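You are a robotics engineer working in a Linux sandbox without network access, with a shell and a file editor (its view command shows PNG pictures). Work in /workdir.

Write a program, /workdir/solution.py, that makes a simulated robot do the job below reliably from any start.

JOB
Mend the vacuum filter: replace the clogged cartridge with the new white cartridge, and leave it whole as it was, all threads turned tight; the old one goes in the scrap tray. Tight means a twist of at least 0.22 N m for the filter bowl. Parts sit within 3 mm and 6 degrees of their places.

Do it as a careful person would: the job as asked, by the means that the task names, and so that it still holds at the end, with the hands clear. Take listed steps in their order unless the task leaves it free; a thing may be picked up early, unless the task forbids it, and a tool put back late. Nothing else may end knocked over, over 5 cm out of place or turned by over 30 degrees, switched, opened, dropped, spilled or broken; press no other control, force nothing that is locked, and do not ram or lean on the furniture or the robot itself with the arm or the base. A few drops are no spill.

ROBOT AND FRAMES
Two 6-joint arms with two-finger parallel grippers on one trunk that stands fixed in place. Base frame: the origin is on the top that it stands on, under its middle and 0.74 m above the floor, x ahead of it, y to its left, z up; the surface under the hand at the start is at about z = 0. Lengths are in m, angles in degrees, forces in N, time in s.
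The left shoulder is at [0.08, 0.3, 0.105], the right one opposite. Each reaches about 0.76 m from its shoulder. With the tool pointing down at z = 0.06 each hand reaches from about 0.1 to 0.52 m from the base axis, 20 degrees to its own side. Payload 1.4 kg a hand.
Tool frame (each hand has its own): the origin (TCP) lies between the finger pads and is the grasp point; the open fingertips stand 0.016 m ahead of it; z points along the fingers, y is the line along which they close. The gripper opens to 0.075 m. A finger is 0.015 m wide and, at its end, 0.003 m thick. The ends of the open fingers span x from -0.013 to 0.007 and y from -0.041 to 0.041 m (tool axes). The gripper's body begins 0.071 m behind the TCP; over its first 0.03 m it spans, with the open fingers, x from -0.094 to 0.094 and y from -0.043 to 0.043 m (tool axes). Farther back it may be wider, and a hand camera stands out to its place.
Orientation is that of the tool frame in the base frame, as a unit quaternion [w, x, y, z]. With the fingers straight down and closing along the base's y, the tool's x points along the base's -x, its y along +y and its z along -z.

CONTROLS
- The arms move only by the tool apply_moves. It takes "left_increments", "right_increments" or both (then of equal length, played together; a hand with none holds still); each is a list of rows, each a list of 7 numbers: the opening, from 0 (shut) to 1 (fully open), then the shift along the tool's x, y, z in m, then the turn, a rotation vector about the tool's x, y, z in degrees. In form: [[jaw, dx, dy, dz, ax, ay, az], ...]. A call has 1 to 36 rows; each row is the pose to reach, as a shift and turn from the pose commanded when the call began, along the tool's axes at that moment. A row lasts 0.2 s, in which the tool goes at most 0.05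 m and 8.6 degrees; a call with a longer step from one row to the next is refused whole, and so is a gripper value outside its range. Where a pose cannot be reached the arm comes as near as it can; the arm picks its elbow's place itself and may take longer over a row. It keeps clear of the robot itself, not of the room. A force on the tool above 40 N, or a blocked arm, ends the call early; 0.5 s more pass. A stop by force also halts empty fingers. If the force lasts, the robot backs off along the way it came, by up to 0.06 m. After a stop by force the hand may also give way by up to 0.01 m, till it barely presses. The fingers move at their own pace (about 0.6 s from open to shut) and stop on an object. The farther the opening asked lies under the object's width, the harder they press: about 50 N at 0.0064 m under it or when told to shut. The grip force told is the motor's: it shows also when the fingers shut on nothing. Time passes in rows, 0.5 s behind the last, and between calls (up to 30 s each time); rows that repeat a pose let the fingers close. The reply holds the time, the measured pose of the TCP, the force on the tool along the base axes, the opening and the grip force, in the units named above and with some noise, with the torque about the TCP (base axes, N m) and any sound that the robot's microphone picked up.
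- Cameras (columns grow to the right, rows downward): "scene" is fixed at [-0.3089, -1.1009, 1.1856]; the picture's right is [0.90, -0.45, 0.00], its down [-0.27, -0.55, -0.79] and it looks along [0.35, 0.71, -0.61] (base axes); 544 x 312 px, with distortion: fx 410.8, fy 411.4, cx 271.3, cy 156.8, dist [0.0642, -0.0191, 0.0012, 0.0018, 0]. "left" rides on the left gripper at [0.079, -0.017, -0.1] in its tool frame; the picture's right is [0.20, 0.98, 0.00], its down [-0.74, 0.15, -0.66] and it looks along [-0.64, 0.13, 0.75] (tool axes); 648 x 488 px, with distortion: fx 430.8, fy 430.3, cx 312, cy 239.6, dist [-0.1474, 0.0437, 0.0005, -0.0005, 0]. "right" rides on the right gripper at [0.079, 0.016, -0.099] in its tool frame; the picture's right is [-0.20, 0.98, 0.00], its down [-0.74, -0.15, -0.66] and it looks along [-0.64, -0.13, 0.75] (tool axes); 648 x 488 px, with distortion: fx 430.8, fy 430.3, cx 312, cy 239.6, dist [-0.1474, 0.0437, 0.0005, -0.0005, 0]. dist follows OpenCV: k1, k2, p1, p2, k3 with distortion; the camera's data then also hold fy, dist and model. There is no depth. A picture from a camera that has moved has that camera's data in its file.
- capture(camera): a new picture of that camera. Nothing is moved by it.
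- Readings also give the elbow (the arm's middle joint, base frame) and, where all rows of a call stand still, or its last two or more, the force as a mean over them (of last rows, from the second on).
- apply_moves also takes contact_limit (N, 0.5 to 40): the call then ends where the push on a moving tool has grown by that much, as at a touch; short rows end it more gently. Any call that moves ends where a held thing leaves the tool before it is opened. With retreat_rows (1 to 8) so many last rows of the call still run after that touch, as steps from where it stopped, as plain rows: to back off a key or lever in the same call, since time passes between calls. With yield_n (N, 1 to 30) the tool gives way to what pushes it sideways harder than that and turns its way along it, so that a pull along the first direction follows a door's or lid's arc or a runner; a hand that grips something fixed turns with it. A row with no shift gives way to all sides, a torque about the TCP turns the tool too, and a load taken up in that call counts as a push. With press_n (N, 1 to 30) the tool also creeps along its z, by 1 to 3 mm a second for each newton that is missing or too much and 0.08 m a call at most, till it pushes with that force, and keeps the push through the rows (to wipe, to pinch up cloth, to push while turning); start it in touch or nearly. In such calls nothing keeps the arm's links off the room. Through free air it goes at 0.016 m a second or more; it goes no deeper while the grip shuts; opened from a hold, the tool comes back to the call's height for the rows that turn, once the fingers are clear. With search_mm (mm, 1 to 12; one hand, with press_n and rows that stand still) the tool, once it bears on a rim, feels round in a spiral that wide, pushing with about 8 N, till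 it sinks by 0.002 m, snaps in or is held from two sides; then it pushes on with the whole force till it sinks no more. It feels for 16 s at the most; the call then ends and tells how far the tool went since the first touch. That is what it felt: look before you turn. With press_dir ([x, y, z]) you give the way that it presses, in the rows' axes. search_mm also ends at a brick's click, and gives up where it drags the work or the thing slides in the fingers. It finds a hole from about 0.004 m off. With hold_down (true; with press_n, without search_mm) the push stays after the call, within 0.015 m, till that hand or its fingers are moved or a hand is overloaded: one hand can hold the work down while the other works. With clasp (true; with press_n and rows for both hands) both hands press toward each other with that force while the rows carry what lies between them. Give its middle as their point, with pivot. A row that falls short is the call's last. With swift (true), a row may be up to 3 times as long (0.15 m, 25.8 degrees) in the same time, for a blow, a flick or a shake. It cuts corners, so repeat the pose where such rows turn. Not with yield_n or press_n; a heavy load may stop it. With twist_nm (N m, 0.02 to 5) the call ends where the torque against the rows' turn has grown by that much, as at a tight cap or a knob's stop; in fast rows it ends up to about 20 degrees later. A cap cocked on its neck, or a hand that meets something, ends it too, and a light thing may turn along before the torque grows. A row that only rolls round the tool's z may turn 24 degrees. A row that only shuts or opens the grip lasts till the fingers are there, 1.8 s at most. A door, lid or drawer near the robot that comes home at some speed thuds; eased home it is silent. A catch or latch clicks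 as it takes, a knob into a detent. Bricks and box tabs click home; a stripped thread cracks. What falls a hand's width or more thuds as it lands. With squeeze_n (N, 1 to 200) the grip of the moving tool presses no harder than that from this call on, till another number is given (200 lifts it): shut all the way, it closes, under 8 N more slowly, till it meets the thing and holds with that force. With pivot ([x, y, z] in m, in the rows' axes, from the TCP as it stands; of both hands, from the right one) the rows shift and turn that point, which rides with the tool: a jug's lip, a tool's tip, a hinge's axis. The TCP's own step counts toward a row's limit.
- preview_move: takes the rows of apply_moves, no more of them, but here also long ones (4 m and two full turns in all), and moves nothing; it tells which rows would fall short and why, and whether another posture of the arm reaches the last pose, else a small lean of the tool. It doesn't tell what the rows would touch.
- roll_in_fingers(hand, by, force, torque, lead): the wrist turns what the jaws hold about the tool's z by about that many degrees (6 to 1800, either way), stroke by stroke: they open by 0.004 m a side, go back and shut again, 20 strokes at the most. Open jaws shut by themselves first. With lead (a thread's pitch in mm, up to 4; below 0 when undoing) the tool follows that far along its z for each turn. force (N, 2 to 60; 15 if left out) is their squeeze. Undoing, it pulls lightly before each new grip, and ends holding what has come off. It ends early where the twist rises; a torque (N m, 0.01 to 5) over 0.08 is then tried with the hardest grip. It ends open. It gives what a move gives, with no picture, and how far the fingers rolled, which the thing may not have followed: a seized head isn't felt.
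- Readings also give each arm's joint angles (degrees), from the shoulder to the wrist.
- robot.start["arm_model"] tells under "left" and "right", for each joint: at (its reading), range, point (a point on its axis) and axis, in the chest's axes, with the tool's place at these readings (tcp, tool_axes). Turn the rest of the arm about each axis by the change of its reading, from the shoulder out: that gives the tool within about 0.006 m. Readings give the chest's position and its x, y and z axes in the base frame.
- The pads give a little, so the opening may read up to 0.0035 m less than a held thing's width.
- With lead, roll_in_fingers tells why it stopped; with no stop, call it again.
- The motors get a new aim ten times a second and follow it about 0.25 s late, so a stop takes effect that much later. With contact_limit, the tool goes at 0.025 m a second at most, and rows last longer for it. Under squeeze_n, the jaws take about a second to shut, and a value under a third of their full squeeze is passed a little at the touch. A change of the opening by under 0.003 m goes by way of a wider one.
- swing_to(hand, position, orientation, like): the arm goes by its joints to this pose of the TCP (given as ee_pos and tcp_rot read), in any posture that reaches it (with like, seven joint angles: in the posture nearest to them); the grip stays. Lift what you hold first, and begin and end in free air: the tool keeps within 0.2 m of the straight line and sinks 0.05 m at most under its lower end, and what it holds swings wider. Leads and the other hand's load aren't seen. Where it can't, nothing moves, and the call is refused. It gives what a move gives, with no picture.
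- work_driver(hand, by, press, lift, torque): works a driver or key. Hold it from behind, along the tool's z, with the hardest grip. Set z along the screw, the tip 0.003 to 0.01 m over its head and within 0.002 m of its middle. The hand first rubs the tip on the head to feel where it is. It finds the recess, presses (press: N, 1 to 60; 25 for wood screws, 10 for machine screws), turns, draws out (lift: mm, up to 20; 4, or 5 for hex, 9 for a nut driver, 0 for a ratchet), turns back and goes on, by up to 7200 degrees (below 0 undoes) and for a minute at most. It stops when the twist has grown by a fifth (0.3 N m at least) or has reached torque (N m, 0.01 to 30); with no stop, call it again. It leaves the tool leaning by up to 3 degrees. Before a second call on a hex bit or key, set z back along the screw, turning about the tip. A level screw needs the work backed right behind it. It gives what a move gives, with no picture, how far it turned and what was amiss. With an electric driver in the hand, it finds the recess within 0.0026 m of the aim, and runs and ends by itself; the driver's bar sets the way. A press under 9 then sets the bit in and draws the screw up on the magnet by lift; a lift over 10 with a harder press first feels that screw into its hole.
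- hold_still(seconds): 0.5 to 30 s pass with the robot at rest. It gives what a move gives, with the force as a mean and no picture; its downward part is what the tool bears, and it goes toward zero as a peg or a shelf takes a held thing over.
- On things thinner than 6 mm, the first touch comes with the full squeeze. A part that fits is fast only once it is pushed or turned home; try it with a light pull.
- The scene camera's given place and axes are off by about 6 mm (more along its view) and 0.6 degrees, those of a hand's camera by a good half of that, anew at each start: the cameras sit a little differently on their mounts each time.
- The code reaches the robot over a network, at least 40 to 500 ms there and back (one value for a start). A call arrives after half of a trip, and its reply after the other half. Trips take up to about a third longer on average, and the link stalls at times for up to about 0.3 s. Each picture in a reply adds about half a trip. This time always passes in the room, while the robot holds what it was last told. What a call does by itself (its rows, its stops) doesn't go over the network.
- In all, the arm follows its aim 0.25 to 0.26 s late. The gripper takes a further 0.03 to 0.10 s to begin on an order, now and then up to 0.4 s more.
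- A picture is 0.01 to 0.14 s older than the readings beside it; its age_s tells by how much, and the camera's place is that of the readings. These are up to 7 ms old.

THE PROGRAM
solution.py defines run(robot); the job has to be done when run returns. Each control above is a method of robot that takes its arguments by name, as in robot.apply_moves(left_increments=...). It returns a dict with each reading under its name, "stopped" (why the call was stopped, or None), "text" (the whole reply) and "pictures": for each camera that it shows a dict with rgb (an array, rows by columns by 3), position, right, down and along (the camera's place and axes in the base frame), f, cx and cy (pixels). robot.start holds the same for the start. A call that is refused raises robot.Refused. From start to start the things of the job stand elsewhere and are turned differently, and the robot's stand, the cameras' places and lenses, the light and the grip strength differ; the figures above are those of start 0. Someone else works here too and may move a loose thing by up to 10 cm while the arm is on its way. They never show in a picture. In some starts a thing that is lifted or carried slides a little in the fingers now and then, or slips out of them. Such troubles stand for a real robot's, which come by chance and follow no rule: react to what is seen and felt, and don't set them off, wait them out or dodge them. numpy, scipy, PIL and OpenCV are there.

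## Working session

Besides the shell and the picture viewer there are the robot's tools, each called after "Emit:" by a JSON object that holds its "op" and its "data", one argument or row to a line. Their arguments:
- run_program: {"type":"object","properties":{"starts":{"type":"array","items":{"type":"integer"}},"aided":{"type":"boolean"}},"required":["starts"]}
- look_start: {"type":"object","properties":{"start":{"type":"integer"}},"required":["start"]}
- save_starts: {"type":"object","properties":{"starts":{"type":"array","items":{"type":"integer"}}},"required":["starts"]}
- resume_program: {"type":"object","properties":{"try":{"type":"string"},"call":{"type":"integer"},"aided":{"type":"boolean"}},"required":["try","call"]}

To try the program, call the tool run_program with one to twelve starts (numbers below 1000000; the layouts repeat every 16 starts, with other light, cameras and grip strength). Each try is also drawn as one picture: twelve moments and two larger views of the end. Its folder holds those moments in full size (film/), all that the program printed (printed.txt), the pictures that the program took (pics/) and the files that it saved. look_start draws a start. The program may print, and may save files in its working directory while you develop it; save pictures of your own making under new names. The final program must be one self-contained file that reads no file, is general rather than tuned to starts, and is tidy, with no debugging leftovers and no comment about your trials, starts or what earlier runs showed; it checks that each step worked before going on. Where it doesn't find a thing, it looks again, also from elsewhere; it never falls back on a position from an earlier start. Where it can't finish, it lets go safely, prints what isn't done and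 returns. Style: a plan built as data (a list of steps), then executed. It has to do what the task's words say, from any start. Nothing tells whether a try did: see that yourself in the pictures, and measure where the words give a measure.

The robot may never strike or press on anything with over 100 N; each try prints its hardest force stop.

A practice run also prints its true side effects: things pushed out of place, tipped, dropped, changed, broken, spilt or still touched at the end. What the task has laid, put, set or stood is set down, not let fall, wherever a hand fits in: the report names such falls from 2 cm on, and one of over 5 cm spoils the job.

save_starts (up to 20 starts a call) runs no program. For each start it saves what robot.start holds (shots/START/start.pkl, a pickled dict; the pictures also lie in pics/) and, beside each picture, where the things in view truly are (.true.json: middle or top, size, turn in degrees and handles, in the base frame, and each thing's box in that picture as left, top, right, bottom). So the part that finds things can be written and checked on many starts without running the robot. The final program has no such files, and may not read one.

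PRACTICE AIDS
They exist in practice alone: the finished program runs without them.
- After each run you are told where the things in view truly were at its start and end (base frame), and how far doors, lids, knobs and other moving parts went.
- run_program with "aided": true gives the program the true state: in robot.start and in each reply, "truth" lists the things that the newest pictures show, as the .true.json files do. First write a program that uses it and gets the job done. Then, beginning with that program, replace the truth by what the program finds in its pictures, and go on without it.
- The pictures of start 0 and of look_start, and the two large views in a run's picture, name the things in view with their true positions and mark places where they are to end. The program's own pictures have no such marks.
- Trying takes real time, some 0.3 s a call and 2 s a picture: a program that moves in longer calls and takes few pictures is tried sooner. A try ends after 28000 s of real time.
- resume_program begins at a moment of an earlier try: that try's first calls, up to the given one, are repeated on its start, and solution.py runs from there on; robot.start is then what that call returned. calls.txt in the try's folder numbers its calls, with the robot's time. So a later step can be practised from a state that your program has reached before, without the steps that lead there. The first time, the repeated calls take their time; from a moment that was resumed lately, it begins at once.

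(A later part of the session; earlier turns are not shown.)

```bash
cd /workdir && sed -n 880,1304p solution.py
```

```text
        own = [Placed(shape, hold.tool @ hold.grip)]
        others = [placed for name, placed in self.seen.items() if name != shape.name]
        if min(gap_to(placed, wrist) for placed in others) < WRIST_RADIUS:
            return np.inf
        hand = carried(hold.tool, hand_points(width_of(shape, hold.grip) + FINGER_ROOM))
        gap = min(gap_to(placed, hand) for placed in others)
        under_wrist = np.nan_to_num(1 - self.picture.share("bench", wrist * [1, 1, 0])) * (wrist[:, 2] < 0.14)
        stretch = norm((wrist[0] - arm.points[0])[:2])
        misses = sum(norm((hold.tool - tool)[:3] * [0.1, 0.1, 0.1, 1]) < 0.04 for tool in self.missed)
        return (np.nan_to_num(self.clutter(hand[hand[:, 2] < 0.045], own), nan=0.15).mean()
                + 4 * self.overhang(carried(hold.tool, BODY_RIM), own + others)
                + under_wrist.mean() + 40 * max(0.0, 0.012 - gap) + 15 * max(0.0, stretch - 0.46)
                + 0.03 * abs(place[5]) + 0.35 * misses)

    def easiest(self, arm, shape, holds, most):
        """Those of some holds that are less awkward than `most` and clear of the robot itself, the easiest first."""
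        hindrances = np.array([self.hindrance(arm, shape, hold) for hold in holds])
        return (holds[i] for i in hindrances.argsort() if hindrances[i] < most and arm.keeps_clear(holds[i].tool))

    def best_grasp(self, arm, placed, style, most):
        """An arm's easiest hold, in a style, on a thing that rests on the bench; None if it has none."""
        shape, foot = placed.shape, placed.pose[:3, 3] * [1, 1, 0]
        if style.by_ends and (shape.name == BOWL.name or not on_side(shape)):
            return None
        if on_side(shape):
            yaw = np.arctan2(placed.pose[1, 0], placed.pose[0, 0])
            ends = (0,) if shape.name == BOWL.name else (0, np.pi)
            frames = [pose(position=foot) @ spun(yaw + end) for end in ends]
        else:
            frames = [arm.posture(foot, roll) @ pose(DOWN) for roll in ROLLS]
        # A leaning hand keeps its camera on the upper side, from where it sees the thing against the bench.
        grips = [grip for grip in (grip_on(shape, style), spun(np.pi) @ grip_on(shape, style)) if grip[0, 2] > -0.1]
        holds = [Hold(frame @ inv(grip), grip) for frame, grip in product(frames, grips)]
        return next(self.easiest(arm, shape, holds, most), None)

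    def get_round(self, thing, hold):
        """Bring the open fingers down round a thing, guided by the camera. Returns the thing's pose."""
        arm, shape = self.arm, self.seen[thing.name].shape
        self.seen[thing.name] = Placed(shape, hold.tool @ hold.grip)
        arm.open_for(shape, hold.grip)
        arm.travel(arm.eased(raised(hold.tool, shape.height + HOVER - hold.tool[2, 3]), 20 * DEG))
        if not self.follow(thing):
            raise Trouble(f"the {thing.name} is no longer where it was")
        for within in (0.002, 0.002, 0.002, 0.003, 0.005):
            found = self.seen[thing.name].pose
            target = arm.eased(found @ inv(hold.grip), 6 * DEG)
            if norm((inv(arm.tool) @ target)[:3, 3] * [1, 1, 0.6]) < within:
                return found
            if arm.tool[2, 3] > shape.height + 0.016:
                arm.go(arm.eased(raised(target, shape.height + 0.02 - target[2, 3]), 12 * DEG), 0.002)
            if not arm.lower(target, 12):
                raise Trouble(f"something is in the way of the fingers beside the {thing.name}")
            self.follow(thing)
        raise Trouble(f"the fingers do not get round the {thing.name}")

    def take(self, thing, hold):
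        """Grip a thing and lift it. A hold that fails is noted, so that another one is preferred next time."""
        arm = self.arm
        self.missed.append(hold.tool)
        found = self.get_round(thing, hold)
        grip = inv(arm.tool) @ found
        grip[1, 3] = 0.0
        arm.shut_on(self.seen[thing.name].shape, grip)
        self.missed.clear()
        arm.go(arm.eased(raised(arm.tool, 0.04), 12 * DEG), 0.01, 0.01)
        self.picture = arm.look()

    def pick_up(self, thing, any_way_up=False):
        """Get a thing from the bench into the main hand; it is first stood up or moved to a better place if need be."""
        for _ in range(8):
            placed, ways = self.search(thing), RESTING[thing.name]
            fallen = placed.shape is not thing and not any_way_up
            arms = [self.arm, self.other] if self.arm is self.main else [self.arm]
            choices = [(EASY, RIGHTING, self.arm)] if fallen else []
            for most, style, arm in choices + list(product((EASY, FEASIBLE), STYLES, arms)):
                hold = self.best_grasp(arm, placed, style, most)
                if hold is not None:
                    break
            else:
                raise Trouble(f"the {thing.name} is out of reach")
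            if arm is not self.arm:
                self.use(arm)
                continue
            self.take(thing, hold)
            if arm is self.main and not fallen and not style.side:
                return
            if fallen and style is RIGHTING:
                righted = next(way for way, after in zip(ways, ways[1:]) if after is placed.shape)
                arm.load = Load(righted, arm.load.grip @ placed.shape.body @ inv(righted.body))
            self.set_aside()
            self.use(self.main)
        raise Trouble(f"the {thing.name} cannot be got hold of")

    def hover(self, rest):
        """Carry the load over the pose in which it is to rest."""
        self.arm.travel(self.arm.eased(raised(rest @ inv(self.arm.load.grip), 0.05), 20 * DEG))

    def set_down(self, rest):
        """Lower the load from over a pose till it rests there, let go and draw the hand up."""
        arm, foot = self.arm, rest[:3, 3]
        target = rest @ inv(arm.load.grip)
        # The more the hand leans, the less sure is its height.
        doubt = 0.012 + 0.03 * norm(target[:2, 2])
        arm.go(arm.eased(raised(target, doubt + 0.006), 8 * DEG, foot))
        if not arm.lower(arm.eased(raised(target, 0.002 - doubt), 6 * DEG, foot), 9, 2 * doubt - 0.002):
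            raise Trouble(f"something is in the way under the {arm.load.shape.name}")
        clear = arm.load.shape.height + HOVER + foot[2]
        arm.let_go()
        arm.go(arm.eased(raised(arm.tool, clear - arm.tool[2, 3]), 20 * DEG), 0.008)

    def free_places(self):
        """Places that the last picture shows to be clear all round, the best first."""
        x, y = np.meshgrid(np.arange(0.17, 0.4, 0.02), np.arange(-0.15, 0.3, 0.02))
        places = np.c_[x.ravel(), y.ravel(), np.zeros(x.size)]
        for arm in {self.arm, self.main}:
            distance = norm((places - arm.points[0])[:, :2], axis=1)
            places = places[(distance > 0.19) & (distance < (0.38 if self.arm is self.main else 0.42))]
        around = np.vstack([circle(radius, 0.0, int(500 * radius)) for radius in np.arange(0.006, 0.06, 0.008)])
        taken = np.nan_to_num(1 - self.picture.share("bench", places[:, None] + around), nan=0.03).mean(axis=1)
        cost = taken + 0.02 * norm(places - self.axis, axis=1)
        for name, placed in self.seen.items():
            if name != self.arm.load.shape.name:
                cost += 0.6 * np.maximum(0.15 - norm((places - placed.pose[:3, 3])[:, :2], axis=1), 0)
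        chosen = []
        for index in cost.argsort():
            if taken[index] < 0.022 and all(norm(places[index] - other) > 0.035 for other in chosen):
                chosen.append(places[index])
        return chosen[:6]

    def set_aside(self):
        """Set the load down on a free place; a fallen thing is laid so that the main hand can stand it up."""
        arm, shape = self.arm, self.arm.load.shape
        for point in BETWEEN_ARMS + (FARTHER_ON if arm is self.main else []):
            for place in self.free_places() if self.look_at(point) else []:
                holds = [Hold(arm.holding(arm.load.grip, place, roll), arm.load.grip) for roll in ROLLS]
                for hold in self.easiest(arm, shape, holds, EASY):
                    rest = hold.tool @ hold.grip
                    if shape is upright(shape) or self.best_grasp(self.main, Placed(shape, rest), RIGHTING, 0.7 * EASY):
                        self.hover(rest)
                        self.picture = arm.look()
                        return self.set_down(rest)
        raise Trouble("there is no free place on the bench")
# ------------------------------------------------------------------------------------------------------------ job

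STROKE = 160 * DEG
# The bowl is carried to and from the filter so high that it clears the cartridge even if it slides in the fingers.
CLEAR_Z = SEAT_Z + WHITE.height + 0.036
# Twists as the wrist reads them, its own friction of up to about 0.15 N m included.
TIGHT_NM, HOME_NM = 0.4, 0.6


class Job(Handling):
    """The work on the filter. Each step goes by what was last seen, so that it can be taken again."""

    felt_tight = False

    def on_axis(self, grip, height, roll=0.0):
        """The tool's pose that has a thing, gripped so, on the filter's axis with its foot at a height."""
        foot = self.axis + height * UP
        return self.arm.eased(self.arm.holding(grip, foot, roll), 20 * DEG, foot)

    def load_height(self):
        return (self.arm.tool @ self.arm.load.grip)[2, 3]

    def roll(self):
        return self.arm.place_of(self.arm.tool)[5]

    def straddle(self, thing, height):
        """Bring the open fingers down round a thing on the filter."""
        arm, grip = self.arm, grip_on(thing)
        arm.open_for(thing, grip)
        arm.travel(self.on_axis(grip, height + thing.height + 0.026 - grip[2, 3]))
        self.see_head()
        if not arm.lower(self.on_axis(grip, height), 12):
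            raise Trouble(f"something is in the way of the fingers beside the {thing.name}")
        self.see_head()

    def grip_on_filter(self, thing, height, roll=0.0):
        """Shut the fingers that straddle a thing on the filter."""
        arm, grip = self.arm, grip_on(thing)
        arm.go(self.on_axis(grip, height, roll), 0.0015)
        arm.shut_on(thing, grip)
        sitting = carried(inv(arm.tool), self.axis + height * UP)
        arm.load = Load(thing, pose(DOWN, sitting * [1, 0, 1]))

    def centre_wrist(self, height):
        """Find how far the fingers stand off the wrist's axis, from where the filter seems to be at three rolls."""
        arm, rows, places = self.arm, [], []
        for roll in (0, 45, -50):
            if roll:
                arm.go(self.on_axis(grip_on(BOWL), height, roll * DEG))
                self.see_head()
            rows.append(np.c_[np.eye(2), -arm.tool[:2, :2]])
            places.append(self.axis[:2] - arm.tool[:2, :2] @ arm.offset[:2])
            if roll:
                solution = np.linalg.lstsq(np.vstack(rows), np.concatenate(places), rcond=None)[0]
                self.seen[HEAD.name].pose[:2, 3], arm.offset[:2] = solution[:2], solution[2:]

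    def lift_off(self, height):
        """Draw the load up along the filter's axis till its foot is at a height."""
        arm = self.arm
        if not arm.lower(self.on_axis(arm.load.grip, height, self.roll()), 15):
            raise Trouble(f"the {arm.load.shape.name} does not come off")

    def unscrew(self):
        """Turn the straddled bowl back, stroke by stroke, till a light pull lifts it."""
        arm, height = self.arm, BOWL_Z + 0.003
        for _ in range(14):
            self.grip_on_filter(BOWL, height, -STROKE / 2)
            arm.move(self.on_axis(arm.load.grip, height + PITCH * STROKE / (2 * np.pi), STROKE / 2), turn_step=8 * DEG)
            before = arm.tool[2, 3]
            arm.move(raised(arm.tool, 0.005), 0.003)
            if arm.tool[2, 3] - before > 0.003 and arm.force[2] > -12:
                return
            arm.let_go()
        raise Trouble("the bowl does not come free")

    def line_up(self, heights, within):
        """Bring the load down over the filter through these heights till the camera shows it on the axis."""
        arm = self.arm
        for height in heights:
            self.see_head()
            foot = arm.tool @ arm.load.grip
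            centred = norm((foot[:3, 3] - self.axis)[:2]) < within and tilt_of(foot) < 1.5 * DEG
            if centred and foot[2, 3] < heights[0] + 0.002:
                return
            arm.move(self.on_axis(arm.load.grip, height), 0.004, contact_limit=12)

    def fit_over(self, top, rest):
        """Lower the load over the top of a spigot or boss till it rests at a height; lift it again if it catches."""
        arm = self.arm
        for nudge in [np.zeros(3), np.zeros(3), *circle(0.0015, 0, 4)]:
            self.line_up(top + np.array([0.007, 0.005, 0.004, 0.003]), 0.0008)
            if nudge.any():
                arm.move(pose(position=nudge) @ self.on_axis(arm.load.grip, top + 0.002), 0.004, contact_limit=9)
            arm.lower(pose(position=nudge) @ self.on_axis(arm.load.grip, rest - 0.006), 9, 0.008)
            self.see_head()
            if self.load_height() < rest + 0.0025:
                return
            arm.move(self.on_axis(arm.load.grip, top + 0.012), 0.004)
        raise Trouble(f"the {arm.load.shape.name} does not go on")

    def bring_over_filter(self, thing, height):
        self.pick_up(thing)
        self.arm.rise()
        self.arm.travel(self.on_axis(self.arm.load.grip, height))

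    def proves_tight(self):
        """Turn the held bowl on in small steps till the wrist feels the twist of a tight thread."""
        arm = self.arm
        for _ in range(16):
            arm.play([arm.tool @ spun(1.5 * DEG)] * 2)
            if arm.torque[2] > HOME_NM:
                break
        return arm.torque[2] > TIGHT_NM

    def recover(self):
        """Empty the hand safely and see how things stand."""
        self.free_hand()
        if HEAD.name in self.seen:
            self.survey()

    def free_hand(self):
        """Leave the load on the filter if it is on already, else set it aside; then draw the hand up."""
        arm = self.arm
        if arm.load is not None:
            foot = (arm.tool @ arm.load.grip)[:3, 3]
            top = SEAT_Z + WHITE.height if arm.load.shape is BOWL else SPIGOT_Z
            if norm((foot - self.axis)[:2]) < 0.008 and foot[2] < top - 0.006:
                arm.lower(self.on_axis(arm.load.grip, BOWL_Z, self.roll()), 9, 0.02)
                arm.let_go()
            else:
                self.set_aside()
        elif arm.jaw == 0:
            arm.set_jaw(arm.opening + FINGER_ROOM)
        arm.rise()
        arm.set_jaw(FULL_OPENING)

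    def set_down_here(self):
        arm = self.arm
        if arm.load is not None:
            arm.lower(raised(arm.tool, -self.load_height() - 0.005), 9)
            arm.let_go()
        arm.rise()

    def give_up(self):
        for way in (self.free_hand, self.set_down_here):
            try:
                return way()
            except Trouble as trouble:
                print(f"letting go: {trouble}")

    def find_things(self):
        self.search(HEAD)
        self.main = min(self.arms, key=lambda arm: norm(arm.points[0] - self.axis))
        self.survey()
        for thing in (TRAY, WHITE):
            if thing.name not in self.seen:
                self.search(thing)

    def bowl_is_on(self):
        self.survey()
        return self.height_on_filter(BOWL) is not None

    def take_bowl_off(self):
        if self.height_on_filter(BOWL) is not None:
            self.straddle(BOWL, BOWL_Z + 0.003)
            self.centre_wrist(BOWL_Z + 0.003)
            self.unscrew()
            self.lift_off(CLEAR_Z)
            self.set_aside()
        else:
            self.search(BOWL)

    def bowl_is_off(self):
        return not self.bowl_is_on()

    def in_tray(self):
        """The pose in which the load is to rest in the middle of the scrap tray."""
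        grip, floor = self.arm.load.grip, self.seen[TRAY.name].pose[:3, 3] * [1, 1, 0] + TRAY_FLOOR_Z * UP
        return self.arm.holding(grip, floor, 0.0) @ grip

    def scrap_clogged(self):
        if self.height_on_filter(CLOGGED) is not None:
            self.straddle(CLOGGED, SEAT_Z)
            self.grip_on_filter(CLOGGED, SEAT_Z)
            self.lift_off(SPIGOT_Z + 0.015)
        elif self.clogged_is_scrapped():
            return
        else:
            self.pick_up(CLOGGED, any_way_up=True)
        for _ in range(3):
            self.search(TRAY)
            self.hover(self.in_tray())
            if self.follow(TRAY):
                return self.set_down(self.in_tray())
        raise Trouble("the scrap tray is not under the hand")

    def clogged_is_scrapped(self):
        inside = np.array(list(product(np.linspace(-0.04, 0.04, 17), np.linspace(-0.04, 0.04, 17), [0.025])))
        tray = self.search(TRAY).pose
        return np.nan_to_num(1 - self.picture.share("red", carried(tray, inside))).mean() > 0.08

    def fit_white(self):
        arm = self.main
        if self.height_on_filter(WHITE) is None:
            self.bring_over_filter(WHITE, SPIGOT_Z + 0.02)
            self.fit_over(SPIGOT_Z, SEAT_Z)
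        else:
            self.straddle(WHITE, SEAT_Z)
            self.grip_on_filter(WHITE, SEAT_Z)
        arm.lower(raised(arm.tool, -0.006), 15, 0.01)
        arm.let_go()

    def white_is_seated(self):
        self.survey()
        return abs((self.height_on_filter(WHITE) or 0.0) - SEAT_Z) < 0.002

    def put_bowl_on(self):
        arm, top = self.main, SEAT_Z + WHITE.height
        if self.height_on_filter(BOWL) is None:
            self.bring_over_filter(BOWL, CLEAR_Z)
            self.line_up(top + np.array([0.01, 0.008, 0.006, 0.005]), 0.002)
            if not arm.lower(self.on_axis(arm.load.grip, SEAT_Z + 0.014), 10):
                raise Trouble("the bowl does not go over the cartridge")
            self.fit_over(SEAT_Z, BOWL_Z + 0.006)
            arm.let_go()

    def tighten_bowl(self):
        arm, height = self.main, BOWL_Z + 0.003
        self.straddle(BOWL, height)
        if self.felt_tight and (self.height_on_filter(BOWL) or 0.0) > BOWL_Z + 0.002:
            self.felt_tight = False
            self.unscrew()
            self.lift_off(SEAT_Z + 0.012)
            self.fit_over(SEAT_Z, BOWL_Z + 0.006)
            arm.let_go()
        for _ in range(14):
            self.grip_on_filter(BOWL, height, STROKE / 2)
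            target = self.on_axis(arm.load.grip, height - PITCH * STROKE / (2 * np.pi), -STROKE / 2)
            self.felt_tight = arm.move(target, turn_step=5 * DEG, press_n=4, twist_nm=0.3) and self.proves_tight()
            arm.let_go()
            if self.felt_tight:
                return
        raise Trouble("the bowl does not get tight")

    def bowl_is_home(self):
        self.survey()
        return abs((self.height_on_filter(BOWL) or 0.0) - BOWL_Z) < 0.002


# ----------------------------------------------------------------------------------------------------------- plan

Step = namedtuple("Step", "aim action check")
ATTEMPTS = 6
PLAN = [Step("find the filter, the scrap tray and the white cartridge", Job.find_things, Job.bowl_is_on),
        Step("unscrew the bowl and set it aside", Job.take_bowl_off, Job.bowl_is_off),
        Step("put the clogged cartridge in the scrap tray", Job.scrap_clogged, Job.clogged_is_scrapped),
        Step("fit the white cartridge", Job.fit_white, Job.white_is_seated),
        Step("set the bowl on its thread", Job.put_bowl_on, Job.bowl_is_on),
        Step("screw the bowl tight", Job.tighten_bowl, Job.bowl_is_home)]


def carry_out(job, step):
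    for attempt in range(ATTEMPTS):
        try:
            if attempt:
                job.recover()
            step.action(job)
            if step.check(job):
                return True
            print(f"{step.aim}: the picture does not show it done")
        except Trouble as trouble:
            print(f"{step.aim}: {trouble}")
    return False


def run(robot):
    job = Job(robot)
    for index, step in enumerate(PLAN):
        if not carry_out(job, step):
            job.give_up()
            print("Not done: " + "; ".join(left.aim for left in PLAN[index:]))
            return
    print("The filter is mended.")
```

```bash
cd /workdir && ls runs/050_start368013 runs/050_start368013/film; cat runs/050_start368013/printed.txt; cat dev/tight.py; cat build.sh
```

```text
runs/050_start368013:
calls.txt
film
film.png
pics
printed.txt
solution.py

runs/050_start368013/film:
00_0s.png
01_22s.png
02_51s.png
03_73s.png
04_104s.png
05_126s.png
06_161s.png
07_193s.png
08_245s.png
09_290s.png
10_364s.png
11_431s.png
fit the white cartridge: the white cartridge is no longer where it was
The filter is mended.

import pickle
class Wrap:
    def __init__(s, r):
        s.r=r; s.Refused=r.Refused; s.start=dict(r.start)
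        if 'arm_model' not in s.start: s.start['arm_model']=pickle.load(open('/workdir/shots/0/start.pkl','rb'))['arm_model']
        s.start['pictures']={k:r.capture(camera=k)['pictures'][k] for k in ('left','right')}
    def __getattr__(s,n): return getattr(s.r,n)
def run(robot):
    job=Job(Wrap(robot)); job.find_filter(); arm=job.arm; h=BOWL_Z+0.003
    job.straddle(BOWL,h); job.centre_wrist(h); job.grip_on_filter(BOWL,h,-30*DEG)
    T=[]
    for i in range(34):
        arm.play([arm.tool@spun(-2*DEG)]*2); T.append((round(job.roll()/DEG),round(float(arm.torque[2]),2)))
    t=np.abs([x[1] for x in T])
    print(' '.join('%d:%.2f'%x for x in T)); print('breakaway %.2f (mean of 3 highest) free %.2f'%(np.sort(t)[-3:].mean(),t[-8:].mean()))
#!/bin/bash
cd /workdir
cat src/*.py > solution.py
for f in "$@"; do cat dev/$f.py >> solution.py; done
python -m py_compile solution.py && wc -l solution.py
```

View /workdir/runs/050_start368013/film.png

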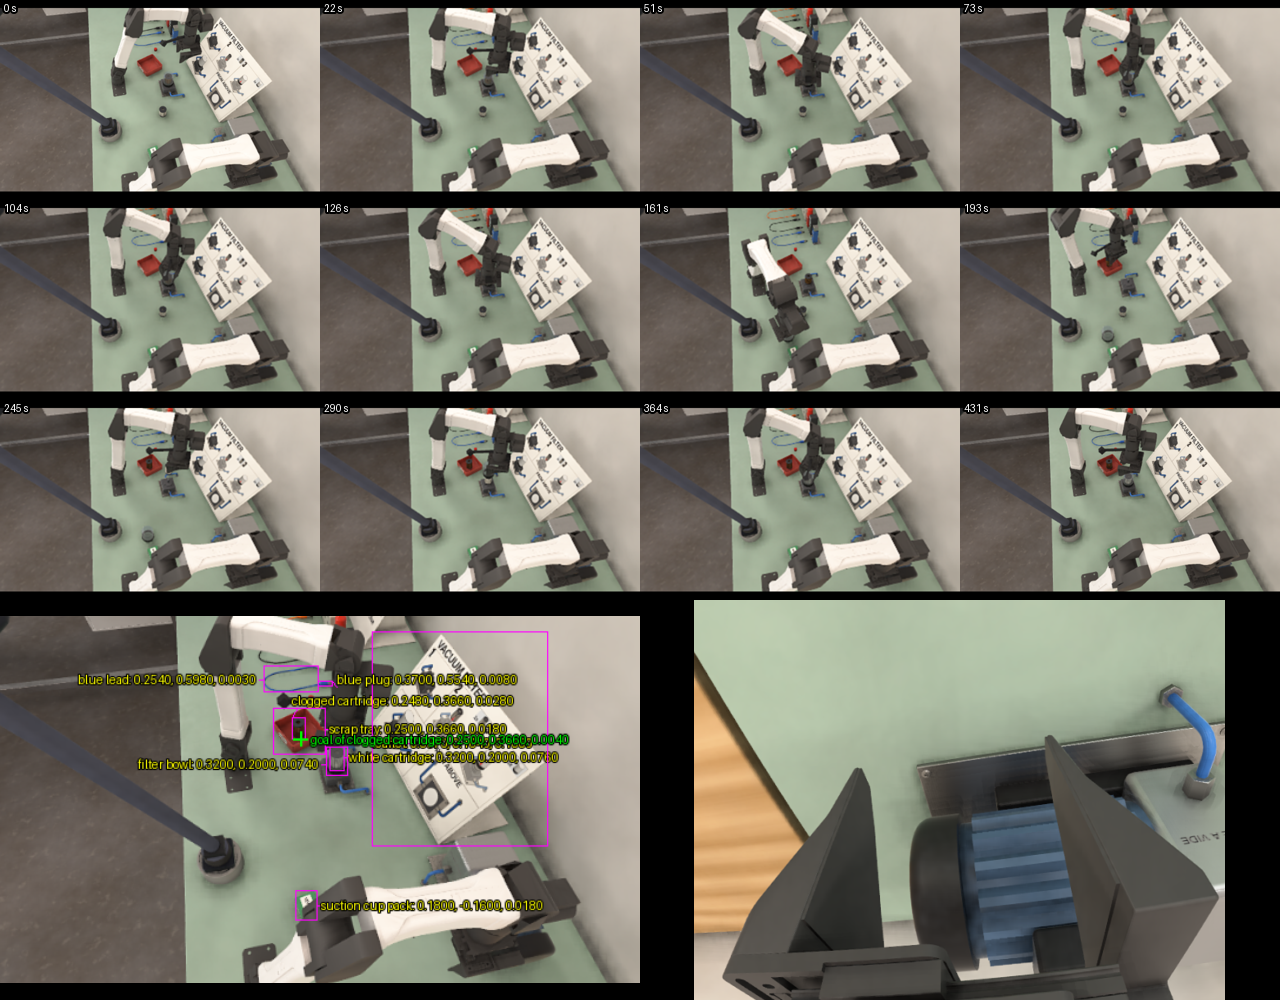

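Emit:
{"op": "run_program", "data": {
  "starts": [544007,560008,576009,608011,624012,656013,672014,688015,704000,720010,736011,752006]
}}

```text
start 544007: the program ran to its end; ended at 466 s after 217 calls; force stops 0; side effects: none; picture: runs/051_start544007/film.png
truly, at the start (base frame, m): white cartridge middle [0.131, -0.069, 0.024], turned 1.0 degrees; filter bowl middle [0.32, 0.1, 0.074], turned -90.0 degrees; clogged cartridge middle [0.32, 0.1, 0.076], turned -90.0 degrees; scrap tray top [0.258, 0.231, 0.004], turned -116.0 degrees; red cap middle [0.31, 0.395, 0.008], turned -180.0 degrees; scrap tray middle [0.258, 0.231, 0.018], turned -116.0 degrees; blue plug middle [0.37, 0.454, 0.008], turned -90.0 degrees; suction cup pack middle [0.18, -0.26, 0.018], turned -80.0 degrees; leaflet middle [0.601, 0.132, 0.133], turned -93.0 degrees; blue plug middle [0.37, 0.542, 0.008], turned -90.0 degrees; blue lead middle [0.254, 0.498, 0.003]; black lead middle [0.254, 0.634, 0.003]
truly, at the end (base frame, m): white cartridge middle [0.32, 0.1, 0.076], turned 124.0 degrees; filter bowl middle [0.32, 0.1, 0.074], turned -156.0 degrees; clogged cartridge middle [0.258, 0.232, 0.028], turned -71.0 degrees; scrap tray top [0.258, 0.231, 0.004], turned -116.0 degrees; scrap tray middle [0.258, 0.231, 0.018], turned -116.0 degrees; suction cup pack middle [0.18, -0.26, 0.018], turned -80.0 degrees; leaflet middle [0.601, 0.132, 0.133], turned -93.0 degrees; red cap middle [0.31, 0.395, 0.008], turned -180.0 degrees; blue plug middle [0.37, 0.454, 0.008], turned -90.0 degrees; blue lead middle [0.254, 0.498, 0.003]
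The filter is mended.

start 560008: the program ran to its end; ended at 477 s after 221 calls; force stops 0; side effects: none; picture: runs/051_start560008/film.png
truly, at the start (base frame, m): white cartridge middle [0.327, 0.093, 0.024], turned 43.0 degrees; filter bowl middle [0.32, 0.2, 0.074], turned -90.0 degrees; clogged cartridge middle [0.32, 0.2, 0.076], turned -90.0 degrees; scrap tray top [0.252, 0.375, 0.004], turned -115.0 degrees; leaflet middle [0.536, 0.225, 0.133], turned -89.0 degrees; scrap tray middle [0.252, 0.375, 0.018], turned -115.0 degrees; red cap middle [0.31, 0.495, 0.008], turned -180.0 degrees; blue plug middle [0.37, 0.554, 0.008], turned -90.0 degrees; blue lead middle [0.254, 0.598, 0.003]
truly, at the end (base frame, m): white cartridge middle [0.32, 0.2, 0.076], turned 100.0 degrees; filter bowl middle [0.32, 0.2, 0.074], turned -123.0 degrees; clogged cartridge middle [0.251, 0.375, 0.028], turned -50.0 degrees; scrap tray top [0.252, 0.375, 0.004], turned -115.0 degrees; scrap tray middle [0.252, 0.375, 0.018], turned -115.0 degrees; leaflet middle [0.536, 0.225, 0.133], turned -89.0 degrees; red cap middle [0.31, 0.495, 0.008], turned -180.0 degrees; blue plug middle [0.37, 0.554, 0.008], turned -90.0 degrees; blue lead middle [0.254, 0.598, 0.003]
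set the bowl on its thread: the bowl is no longer where it was
The filter is mended.

start 576009: the program ran to its end; ended at 419 s after 219 calls; force stops 0; side effects: none; picture: runs/051_start576009/film.png
truly, at the start (base frame, m): white cartridge middle [0.374, 0.172, 0.024], turned 102.0 degrees; filter bowl middle [0.27, 0.15, 0.074], turned -90.0 degrees; clogged cartridge middle [0.27, 0.15, 0.076], turned -90.0 degrees; scrap tray top [0.235, 0.338, 0.004], turned -88.0 degrees; scrap tray middle [0.235, 0.338, 0.018], turned -88.0 degrees; leaflet middle [0.519, 0.118, 0.133], turned -92.0 degrees; red cap middle [0.26, 0.445, 0.008], turned -180.0 degrees; blue plug middle [0.32, 0.504, 0.008], turned -90.0 degrees; suction cup pack middle [0.13, -0.21, 0.018], turned -80.0 degrees; blue lead middle [0.204, 0.548, 0.003]
truly, at the end (base frame, m): white cartridge middle [0.27, 0.15, 0.076], turned 168.0 degrees; filter bowl middle [0.27, 0.15, 0.074], turned -74.0 degrees; clogged cartridge middle [0.234, 0.339, 0.028], turned -43.0 degrees; scrap tray top [0.235, 0.338, 0.004], turned -88.0 degrees; scrap tray middle [0.235, 0.338, 0.018], turned -88.0 degrees; leaflet middle [0.519, 0.118, 0.133], turned -92.0 degrees; suction cup pack middle [0.13, -0.21, 0.018], turned -80.0 degrees; red cap middle [0.26, 0.445, 0.008], turned -180.0 degrees; blue plug middle [0.32, 0.504, 0.008], turned -90.0 degrees; blue lead middle [0.204, 0.548, 0.003]
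The filter is mended.

start 608011: the program ran to its end; ended at 524 s after 253 calls; force stops 0; side effects: none; picture: runs/051_start608011/film.png
truly, at the start (base frame, m): white cartridge middle [0.303, -0.183, 0.024], turned -167.0 degrees; filter bowl middle [0.32, 0.1, 0.074], turned -90.0 degrees; clogged cartridge middle [0.32, 0.1, 0.076], turned -90.0 degrees; scrap tray top [0.374, 0.28, 0.004], turned -108.0 degrees; scrap tray middle [0.374, 0.28, 0.018], turned -108.0 degrees; red cap middle [0.31, 0.395, 0.008], turned -180.0 degrees; blue plug middle [0.37, 0.454, 0.008], turned -90.0 degrees; leaflet middle [0.599, 0.168, 0.133], turned -94.0 degrees; suction cup pack middle [0.18, -0.26, 0.018], turned -80.0 degrees; blue plug middle [0.37, 0.542, 0.008], turned -90.0 degrees; blue lead middle [0.254, 0.498, 0.003]; black plug middle [0.37, 0.59, 0.008], turned -90.0 degrees; black lead middle [0.254, 0.634, 0.003]
truly, at the end (base frame, m): white cartridge middle [0.32, 0.1, 0.076], turned 167.0 degrees; filter bowl middle [0.32, 0.1, 0.074], turned -139.0 degrees; clogged cartridge middle [0.374, 0.282, 0.028], turned -55.0 degrees; scrap tray top [0.374, 0.28, 0.004], turned -108.0 degrees; suction cup pack middle [0.18, -0.26, 0.018], turned -80.0 degrees; scrap tray middle [0.374, 0.28, 0.018], turned -108.0 degrees; red cap middle [0.31, 0.395, 0.008], turned -180.0 degrees; leaflet middle [0.599, 0.168, 0.133], turned -94.0 degrees; blue plug middle [0.37, 0.454, 0.008], turned -90.0 degrees; blue lead middle [0.254, 0.498, 0.003]
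The filter is mended.

start 624012: the program ran to its end; ended at 438 s after 225 calls; force stops 0; side effects: none; picture: runs/051_start624012/film.png
truly, at the start (base frame, m): white cartridge middle [0.198, 0.068, 0.024], turned 115.0 degrees; filter bowl middle [0.32, 0.2, 0.074], turned -90.0 degrees; clogged cartridge middle [0.32, 0.2, 0.076], turned -90.0 degrees; scrap tray top [0.28, 0.372, 0.004], turned -116.0 degrees; scrap tray middle [0.28, 0.372, 0.018], turned -116.0 degrees; leaflet middle [0.563, 0.173, 0.133], turned -87.0 degrees; red cap middle [0.31, 0.495, 0.008], turned -180.0 degrees; blue plug middle [0.37, 0.554, 0.008], turned -90.0 degrees; suction cup pack middle [0.18, -0.16, 0.018], turned -80.0 degrees; blue lead middle [0.254, 0.598, 0.003]
truly, at the end (base frame, m): white cartridge middle [0.32, 0.2, 0.076], turned 117.0 degrees; filter bowl middle [0.32, 0.2, 0.074], turned -69.0 degrees; clogged cartridge middle [0.279, 0.37, 0.028], turned -49.0 degrees; scrap tray top [0.28, 0.372, 0.004], turned -116.0 degrees; scrap tray middle [0.28, 0.372, 0.018], turned -116.0 degrees; suction cup pack middle [0.18, -0.16, 0.018], turned -80.0 degrees; leaflet middle [0.563, 0.173, 0.133], turned -87.0 degrees; red cap middle [0.31, 0.495, 0.008], turned -180.0 degrees; blue plug middle [0.37, 0.554, 0.008], turned -90.0 degrees; blue lead middle [0.254, 0.598, 0.003]
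fit the white cartridge: the white cartridge is no longer where it was
The filter is mended.

start 656013: the program ran to its end; ended at 464 s after 227 calls; force stops 0; side effects: none; picture: runs/051_start656013/film.png
truly, at the start (base frame, m): white cartridge middle [0.259, 0.046, 0.024], turned 16.0 degrees; filter bowl middle [0.32, 0.2, 0.074], turned -90.0 degrees; clogged cartridge middle [0.32, 0.2, 0.076], turned -90.0 degrees; scrap tray top [0.25, 0.366, 0.004], turned -68.0 degrees; scrap tray middle [0.25, 0.366, 0.018], turned -68.0 degrees; leaflet middle [0.587, 0.164, 0.133], turned -83.0 degrees; red cap middle [0.31, 0.495, 0.008], turned -180.0 degrees; suction cup pack middle [0.18, -0.16, 0.018], turned -80.0 degrees; blue plug middle [0.37, 0.554, 0.008], turned -90.0 degrees; blue lead middle [0.254, 0.598, 0.003]; blue plug middle [0.37, 0.642, 0.008], turned -90.0 degrees
truly, at the end (base frame, m): white cartridge middle [0.32, 0.2, 0.076], turned 59.0 degrees; filter bowl middle [0.32, 0.2, 0.074], turned 66.0 degrees; clogged cartridge middle [0.249, 0.366, 0.028], turned -51.0 degrees; scrap tray top [0.25, 0.366, 0.004], turned -68.0 degrees; scrap tray middle [0.25, 0.366, 0.018], turned -68.0 degrees; suction cup pack middle [0.18, -0.16, 0.018], turned -80.0 degrees; leaflet middle [0.587, 0.164, 0.133], turned -83.0 degrees; blue plug middle [0.37, 0.554, 0.008], turned -90.0 degrees; blue lead middle [0.254, 0.598, 0.003]
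fit the white cartridge: the white cartridge is no longer where it was
The filter is mended.

start 672014: the program ran to its end; ended at 460 s after 244 calls; force stops 0; side effects: none; picture: runs/051_start672014/film.png
truly, at the start (base frame, m): white cartridge middle [0.247, 0.103, 0.024], turned 50.0 degrees; filter bowl middle [0.32, 0.2, 0.074], turned -90.0 degrees; clogged cartridge middle [0.32, 0.2, 0.076], turned -90.0 degrees; scrap tray top [0.259, 0.322, 0.004], turned -74.0 degrees; scrap tray middle [0.259, 0.322, 0.018], turned -74.0 degrees; leaflet middle [0.564, 0.167, 0.133], turned -103.0 degrees; red cap middle [0.31, 0.495, 0.008], turned -180.0 degrees; blue plug middle [0.37, 0.554, 0.008], turned -90.0 degrees; suction cup pack middle [0.18, -0.16, 0.018], turned -80.0 degrees; blue lead middle [0.254, 0.598, 0.003]; blue plug middle [0.37, 0.642, 0.008], turned -90.0 degrees
truly, at the end (base frame, m): white cartridge middle [0.32, 0.2, 0.076], turned 97.0 degrees; filter bowl middle [0.32, 0.2, 0.074], turned -105.0 degrees; clogged cartridge middle [0.257, 0.322, 0.028], turned -61.0 degrees; scrap tray top [0.259, 0.322, 0.004], turned -74.0 degrees; scrap tray middle [0.259, 0.322, 0.018], turned -74.0 degrees; suction cup pack middle [0.18, -0.16, 0.018], turned -80.0 degrees; leaflet middle [0.564, 0.167, 0.133], turned -103.0 degrees; red cap middle [0.31, 0.495, 0.008], turned -180.0 degrees; blue plug middle [0.37, 0.554, 0.008], turned -90.0 degrees; blue lead middle [0.254, 0.598, 0.003]
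set the bowl on its thread: the bowl is no longer where it was
set the bowl on its thread: the bowl is no longer where it was
The filter is mended.

start 688015: the program ran to its end; ended at 418 s after 210 calls; force stops 0; side effects: none; picture: runs/051_start688015/film.png
truly, at the start (base frame, m): white cartridge middle [0.28, 0.087, 0.024], turned 64.0 degrees; filter bowl middle [0.27, 0.2, 0.074], turned -90.0 degrees; clogged cartridge middle [0.27, 0.2, 0.076], turned -90.0 degrees; scrap tray top [0.27, 0.371, 0.004], turned -82.0 degrees; scrap tray middle [0.27, 0.371, 0.018], turned -82.0 degrees; leaflet middle [0.486, 0.27, 0.133], turned -97.0 degrees; red cap middle [0.26, 0.495, 0.008], turned -180.0 degrees; blue plug middle [0.32, 0.554, 0.008], turned -90.0 degrees; suction cup pack middle [0.13, -0.16, 0.018], turned -80.0 degrees; blue lead middle [0.204, 0.598, 0.003]; blue plug middle [0.32, 0.642, 0.008], turned -90.0 degrees; black plug middle [0.32, 0.69, 0.008], turned -90.0 degrees
truly, at the end (base frame, m): white cartridge middle [0.27, 0.2, 0.076], turned 102.0 degrees; filter bowl middle [0.27, 0.2, 0.074], turned -35.0 degrees; clogged cartridge middle [0.27, 0.372, 0.028], turned -45.0 degrees; scrap tray top [0.27, 0.371, 0.004], turned -82.0 degrees; scrap tray middle [0.27, 0.371, 0.018], turned -82.0 degrees; leaflet middle [0.486, 0.27, 0.133], turned -97.0 degrees; red cap middle [0.26, 0.495, 0.008], turned -180.0 degrees; suction cup pack middle [0.13, -0.16, 0.018], turned -80.0 degrees; blue plug middle [0.32, 0.554, 0.008], turned -90.0 degrees; blue lead middle [0.204, 0.598, 0.003]
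The filter is mended.

start 704000: the program ran to its end; ended at 423 s after 217 calls; force stops 0; side effects: none; picture: runs/051_start704000/film.png
truly, at the start (base frame, m): white cartridge middle [0.2, 0.012, 0.024], turned -123.0 degrees; filter bowl middle [0.32, 0.1, 0.074], turned -90.0 degrees; clogged cartridge middle [0.32, 0.1, 0.076], turned -90.0 degrees; scrap tray top [0.263, 0.241, 0.004], turned -85.0 degrees; red cap middle [0.31, 0.395, 0.008], turned -180.0 degrees; scrap tray middle [0.263, 0.241, 0.018], turned -85.0 degrees; blue plug middle [0.37, 0.454, 0.008], turned -90.0 degrees; leaflet middle [0.58, 0.092, 0.133], turned -86.0 degrees; blue plug middle [0.37, 0.542, 0.008], turned -90.0 degrees; blue lead middle [0.254, 0.498, 0.003]; black plug middle [0.37, 0.59, 0.008], turned -90.0 degrees; black lead middle [0.254, 0.634, 0.003]; black plug middle [0.37, 0.678, 0.008], turned -90.0 degrees
truly, at the end (base frame, m): white cartridge middle [0.32, 0.1, 0.076], turned -79.0 degrees; filter bowl middle [0.32, 0.1, 0.074], turned -77.0 degrees; clogged cartridge middle [0.263, 0.241, 0.028], turned -69.0 degrees; scrap tray top [0.263, 0.241, 0.004], turned -85.0 degrees; scrap tray middle [0.263, 0.241, 0.018], turned -85.0 degrees; leaflet middle [0.58, 0.092, 0.133], turned -86.0 degrees; red cap middle [0.31, 0.395, 0.008], turned -180.0 degrees; blue plug middle [0.37, 0.454, 0.008], turned -90.0 degrees; blue lead middle [0.254, 0.498, 0.003]; blue plug middle [0.37, 0.542, 0.008], turned -90.0 degrees
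The filter is mended.

start 720010: the program ran to its end; ended at 498 s after 250 calls; force stops 0; side effects: none; picture: runs/051_start720010/film.png
truly, at the start (base frame, m): white cartridge middle [0.344, -0.152, 0.024], turned -100.0 degrees; filter bowl middle [0.32, 0.1, 0.074], turned -90.0 degrees; clogged cartridge middle [0.32, 0.1, 0.076], turned -90.0 degrees; scrap tray top [0.289, 0.266, 0.004], turned -77.0 degrees; scrap tray middle [0.289, 0.266, 0.018], turned -77.0 degrees; red cap middle [0.31, 0.395, 0.008], turned -180.0 degrees; blue plug middle [0.37, 0.454, 0.008], turned -90.0 degrees; suction cup pack middle [0.18, -0.26, 0.018], turned -80.0 degrees; leaflet middle [0.522, 0.066, 0.133], turned -96.0 degrees; blue plug middle [0.37, 0.542, 0.008], turned -90.0 degrees; blue lead middle [0.254, 0.498, 0.003]; black plug middle [0.37, 0.59, 0.008], turned -90.0 degrees; black lead middle [0.254, 0.634, 0.003]
truly, at the end (base frame, m): white cartridge middle [0.32, 0.1, 0.076], turned -43.0 degrees; filter bowl middle [0.32, 0.1, 0.074], turned -171.0 degrees; clogged cartridge middle [0.289, 0.265, 0.028], turned -62.0 degrees; scrap tray top [0.289, 0.266, 0.004], turned -77.0 degrees; suction cup pack middle [0.18, -0.26, 0.018], turned -80.0 degrees; scrap tray middle [0.289, 0.266, 0.018], turned -77.0 degrees; leaflet middle [0.522, 0.066, 0.133], turned -96.0 degrees; red cap middle [0.31, 0.395, 0.008], turned -180.0 degrees; blue plug middle [0.37, 0.454, 0.008], turned -90.0 degrees; blue lead middle [0.254, 0.498, 0.003]
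The filter is mended.

start 736011: the program ran to its end; ended at 557 s after 248 calls; force stops 0; side effects: none; picture: runs/051_start736011/film.png
truly, at the start (base frame, m): white cartridge middle [0.303, -0.183, 0.024], turned -167.0 degrees; filter bowl middle [0.32, 0.1, 0.074], turned -90.0 degrees; clogged cartridge middle [0.32, 0.1, 0.076], turned -90.0 degrees; scrap tray top [0.374, 0.28, 0.004], turned -108.0 degrees; scrap tray middle [0.374, 0.28, 0.018], turned -108.0 degrees; red cap middle [0.31, 0.395, 0.008], turned -180.0 degrees; blue plug middle [0.37, 0.454, 0.008], turned -90.0 degrees; leaflet middle [0.599, 0.168, 0.133], turned -94.0 degrees; blue plug middle [0.37, 0.542, 0.008], turned -90.0 degrees; blue lead middle [0.254, 0.498, 0.003]; black plug middle [0.37, 0.59, 0.008], turned -90.0 degrees; black lead middle [0.254, 0.634, 0.003]
truly, at the end (base frame, m): white cartridge middle [0.32, 0.1, 0.076], turned 174.0 degrees; filter bowl middle [0.32, 0.1, 0.074], turned 168.0 degrees; clogged cartridge middle [0.374, 0.28, 0.028], turned -55.0 degrees; scrap tray top [0.374, 0.28, 0.004], turned -108.0 degrees; scrap tray middle [0.374, 0.28, 0.018], turned -108.0 degrees; red cap middle [0.31, 0.395, 0.008], turned -180.0 degrees; leaflet middle [0.599, 0.168, 0.133], turned -94.0 degrees; blue plug middle [0.37, 0.454, 0.008], turned -90.0 degrees; blue lead middle [0.254, 0.498, 0.003]
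The filter is mended.

start 752006: the program ran to its end; ended at 536 s after 221 calls; force stops 0; side effects: none; picture: runs/051_start752006/film.png
truly, at the start (base frame, m): white cartridge middle [0.426, 0.01, 0.024], turned 121.0 degrees; filter bowl middle [0.32, 0.2, 0.074], turned -90.0 degrees; clogged cartridge middle [0.32, 0.2, 0.076], turned -90.0 degrees; scrap tray top [0.266, 0.339, 0.004], turned -100.0 degrees; scrap tray middle [0.266, 0.339, 0.018], turned -100.0 degrees; leaflet middle [0.593, 0.27, 0.133], turned -92.0 degrees; red cap middle [0.31, 0.495, 0.008], turned -180.0 degrees; suction cup pack middle [0.18, -0.16, 0.018], turned -80.0 degrees; blue plug middle [0.37, 0.554, 0.008], turned -90.0 degrees; blue lead middle [0.254, 0.598, 0.003]; blue plug middle [0.37, 0.642, 0.008], turned -90.0 degrees; black plug middle [0.37, 0.69, 0.008], turned -90.0 degrees; fitting pack middle [0.21, -0.675, 0.014], turned -95.0 degrees; label feeder middle [0.396, -0.735, 0.038], turned -90.0 degrees
truly, at the end (base frame, m): white cartridge middle [0.32, 0.2, 0.076], turned 20.0 degrees; filter bowl middle [0.32, 0.2, 0.074], turned 57.0 degrees; clogged cartridge middle [0.265, 0.338, 0.028], turned -58.0 degrees; scrap tray top [0.266, 0.339, 0.004], turned -100.0 degrees; scrap tray middle [0.266, 0.339, 0.018], turned -100.0 degrees; suction cup pack middle [0.18, -0.16, 0.018], turned -80.0 degrees; leaflet middle [0.593, 0.27, 0.133], turned -92.0 degrees; red cap middle [0.31, 0.495, 0.008], turned -180.0 degrees; blue plug middle [0.37, 0.554, 0.008], turned -90.0 degrees; blue lead middle [0.254, 0.598, 0.003]; fitting pack middle [0.21, -0.675, 0.014], turned -95.0 degrees; label feeder middle [0.396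, -0.735, 0.038], turned -90.0 degrees
set the bowl on its thread: the bowl is no longer where it was
The filter is mended.
```

```bash
cd /workdir && md5sum solution.py && for s in 672014 560008 752006 624012 656013; do echo "== $s"; cat runs/051_start$s/printed.txt; ls runs/051_start$s/pics | grep -c png; done; ls runs/051_start672014/pics | grep png | tr '\n' ' '; echo; head -5 runs/051_start672014/calls.txt; cat dev/mont.py; cat dev/c.sh
```

```text
605dbdb09731ac215468e2c41a872573  solution.py
== 672014
set the bowl on its thread: the bowl is no longer where it was
set the bowl on its thread: the bowl is no longer where it was
The filter is mended.
48
== 560008
set the bowl on its thread: the bowl is no longer where it was
The filter is mended.
46
== 752006
set the bowl on its thread: the bowl is no longer where it was
The filter is mended.
42
== 624012
fit the white cartridge: the white cartridge is no longer where it was
The filter is mended.
47
== 656013
fit the white cartridge: the white cartridge is no longer where it was
The filter is mended.
46
000_left.png 000_right.png 000_scene.png 006_left.png 008_left.png 010_left.png 015_left.png 018_left.png 020_left.png 023_left.png 083_left.png 088_left.png 097_left.png 102_left.png 104_left.png 110_left.png 115_left.png 123_left.png 125_left.png 131_left.png 134_left.png 137_left.png 142_left.png 144_left.png 146_left.png 148_left.png 154_left.png 156_left.png 163_left.png 167_left.png 169_left.png 175_left.png 180_left.png 182_left.png 188_left.png 192_left.png 194_left.png 197_left.png 200_left.png 202_left.png 205_left.png 207_left.png 209_left.png 211_left.png 215_left.png 219_left.png 222_left.png 282_left.png 
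1 1.4 s apply_moves
2 2.2 s apply_moves
3 5.4 s apply_moves
4 6.2 s apply_moves
5 6.3 s capture
import sys,cv2,numpy as np,glob,os
out=sys.argv[1]; cols=int(sys.argv[2]); sc=float(sys.argv[3]); fs=sys.argv[4:]
ims=[]
for f in fs:
    im=cv2.imread(f)
    h,w=im.shape[:2]; k=min(648/w,488/h)*sc
    im=cv2.resize(im,None,fx=k,fy=k,interpolation=cv2.INTER_AREA if k<1 else cv2.INTER_CUBIC)
    c=np.zeros((int(488*sc)+1,int(648*sc)+1,3),np.uint8); c[:im.shape[0],:im.shape[1]]=im
    lab=f.replace('runs/','').replace('/pics','').replace('.png','')
    cv2.putText(c,lab,(4,14),0,0.45,(0,0,0),3); cv2.putText(c,lab,(4,14),0,0.45,(0,255,255),1); ims.append(c)
while len(ims)%cols: ims.append(np.zeros_like(ims[0]))
cv2.imwrite(out,np.vstack([np.hstack(ims[i:i+cols]) for i in range(0,len(ims),cols)]))
#!/bin/bash
# c.sh run from to : compact log lines
sed -n "$2,$3p" /workdir/runs/$1/log.txt | sed "s/  */ /g; s/'//g; s/\[ /[/g; s/(${DROPT:-c}, ([^)]*))//g; s/{contact_limit: \([0-9]*\)}/cl\1/; s/Tz [-0-9.]* //; s/-0\. /0 /g; s/\. / /g; s/stopped in row \([0-9]*\).*/STOP\1/" | cut -c1-${W:-150}
```

View /workdir/runs/051_start672014/film.png

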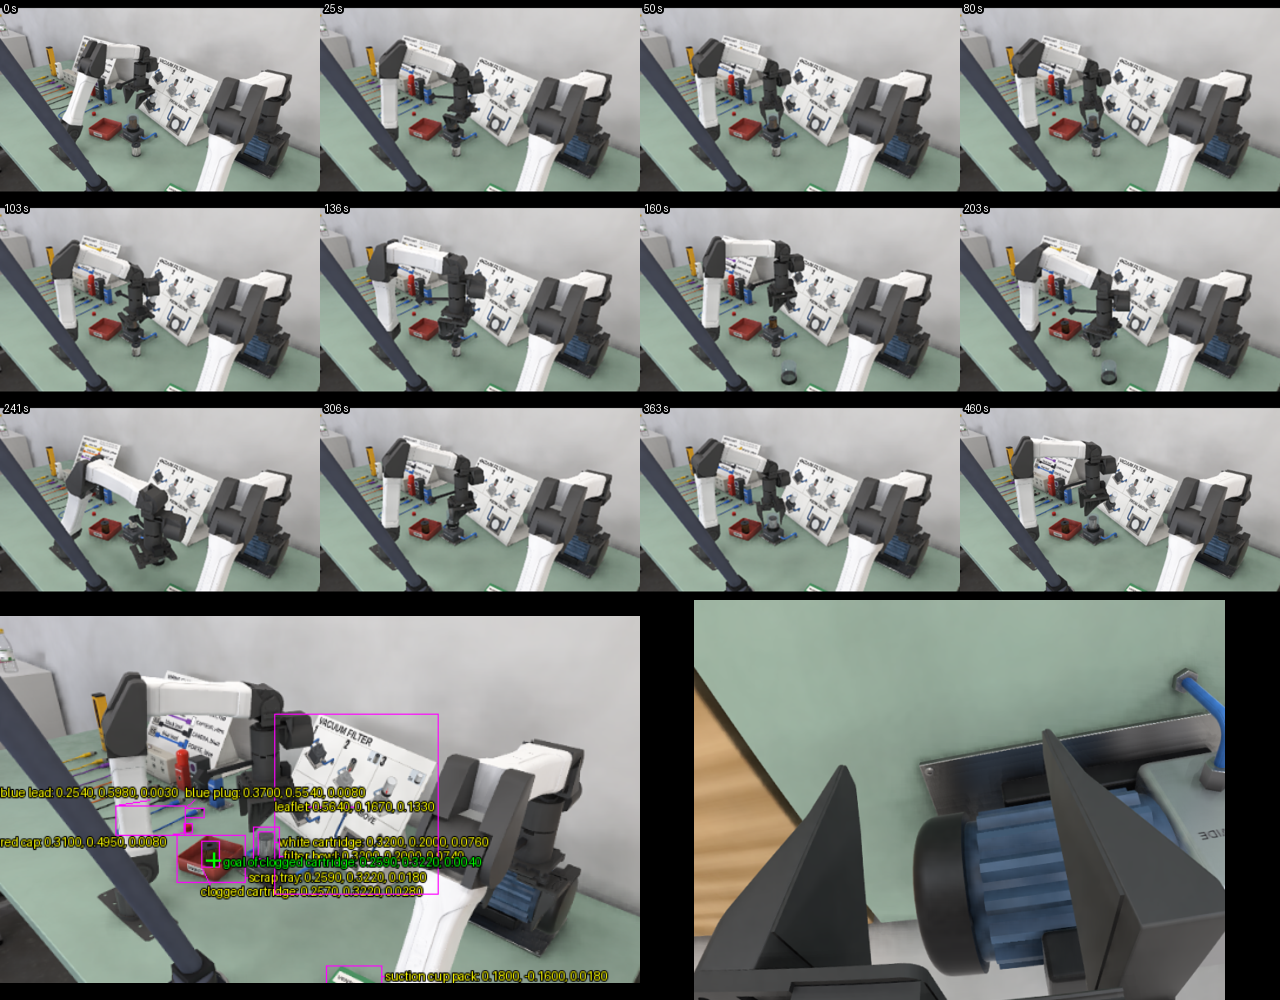

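```bash
cd /workdir && P=runs/051_start672014/pics && python dev/mont.py /tmp/m1.png 3 0.65 $P/088_left.png $P/156_left.png $P/163_left.png $P/167_left.png $P/169_left.png $P/175_left.png $P/180_left.png $P/182_left.png $P/188_left.png
```

```text
(no output)
```

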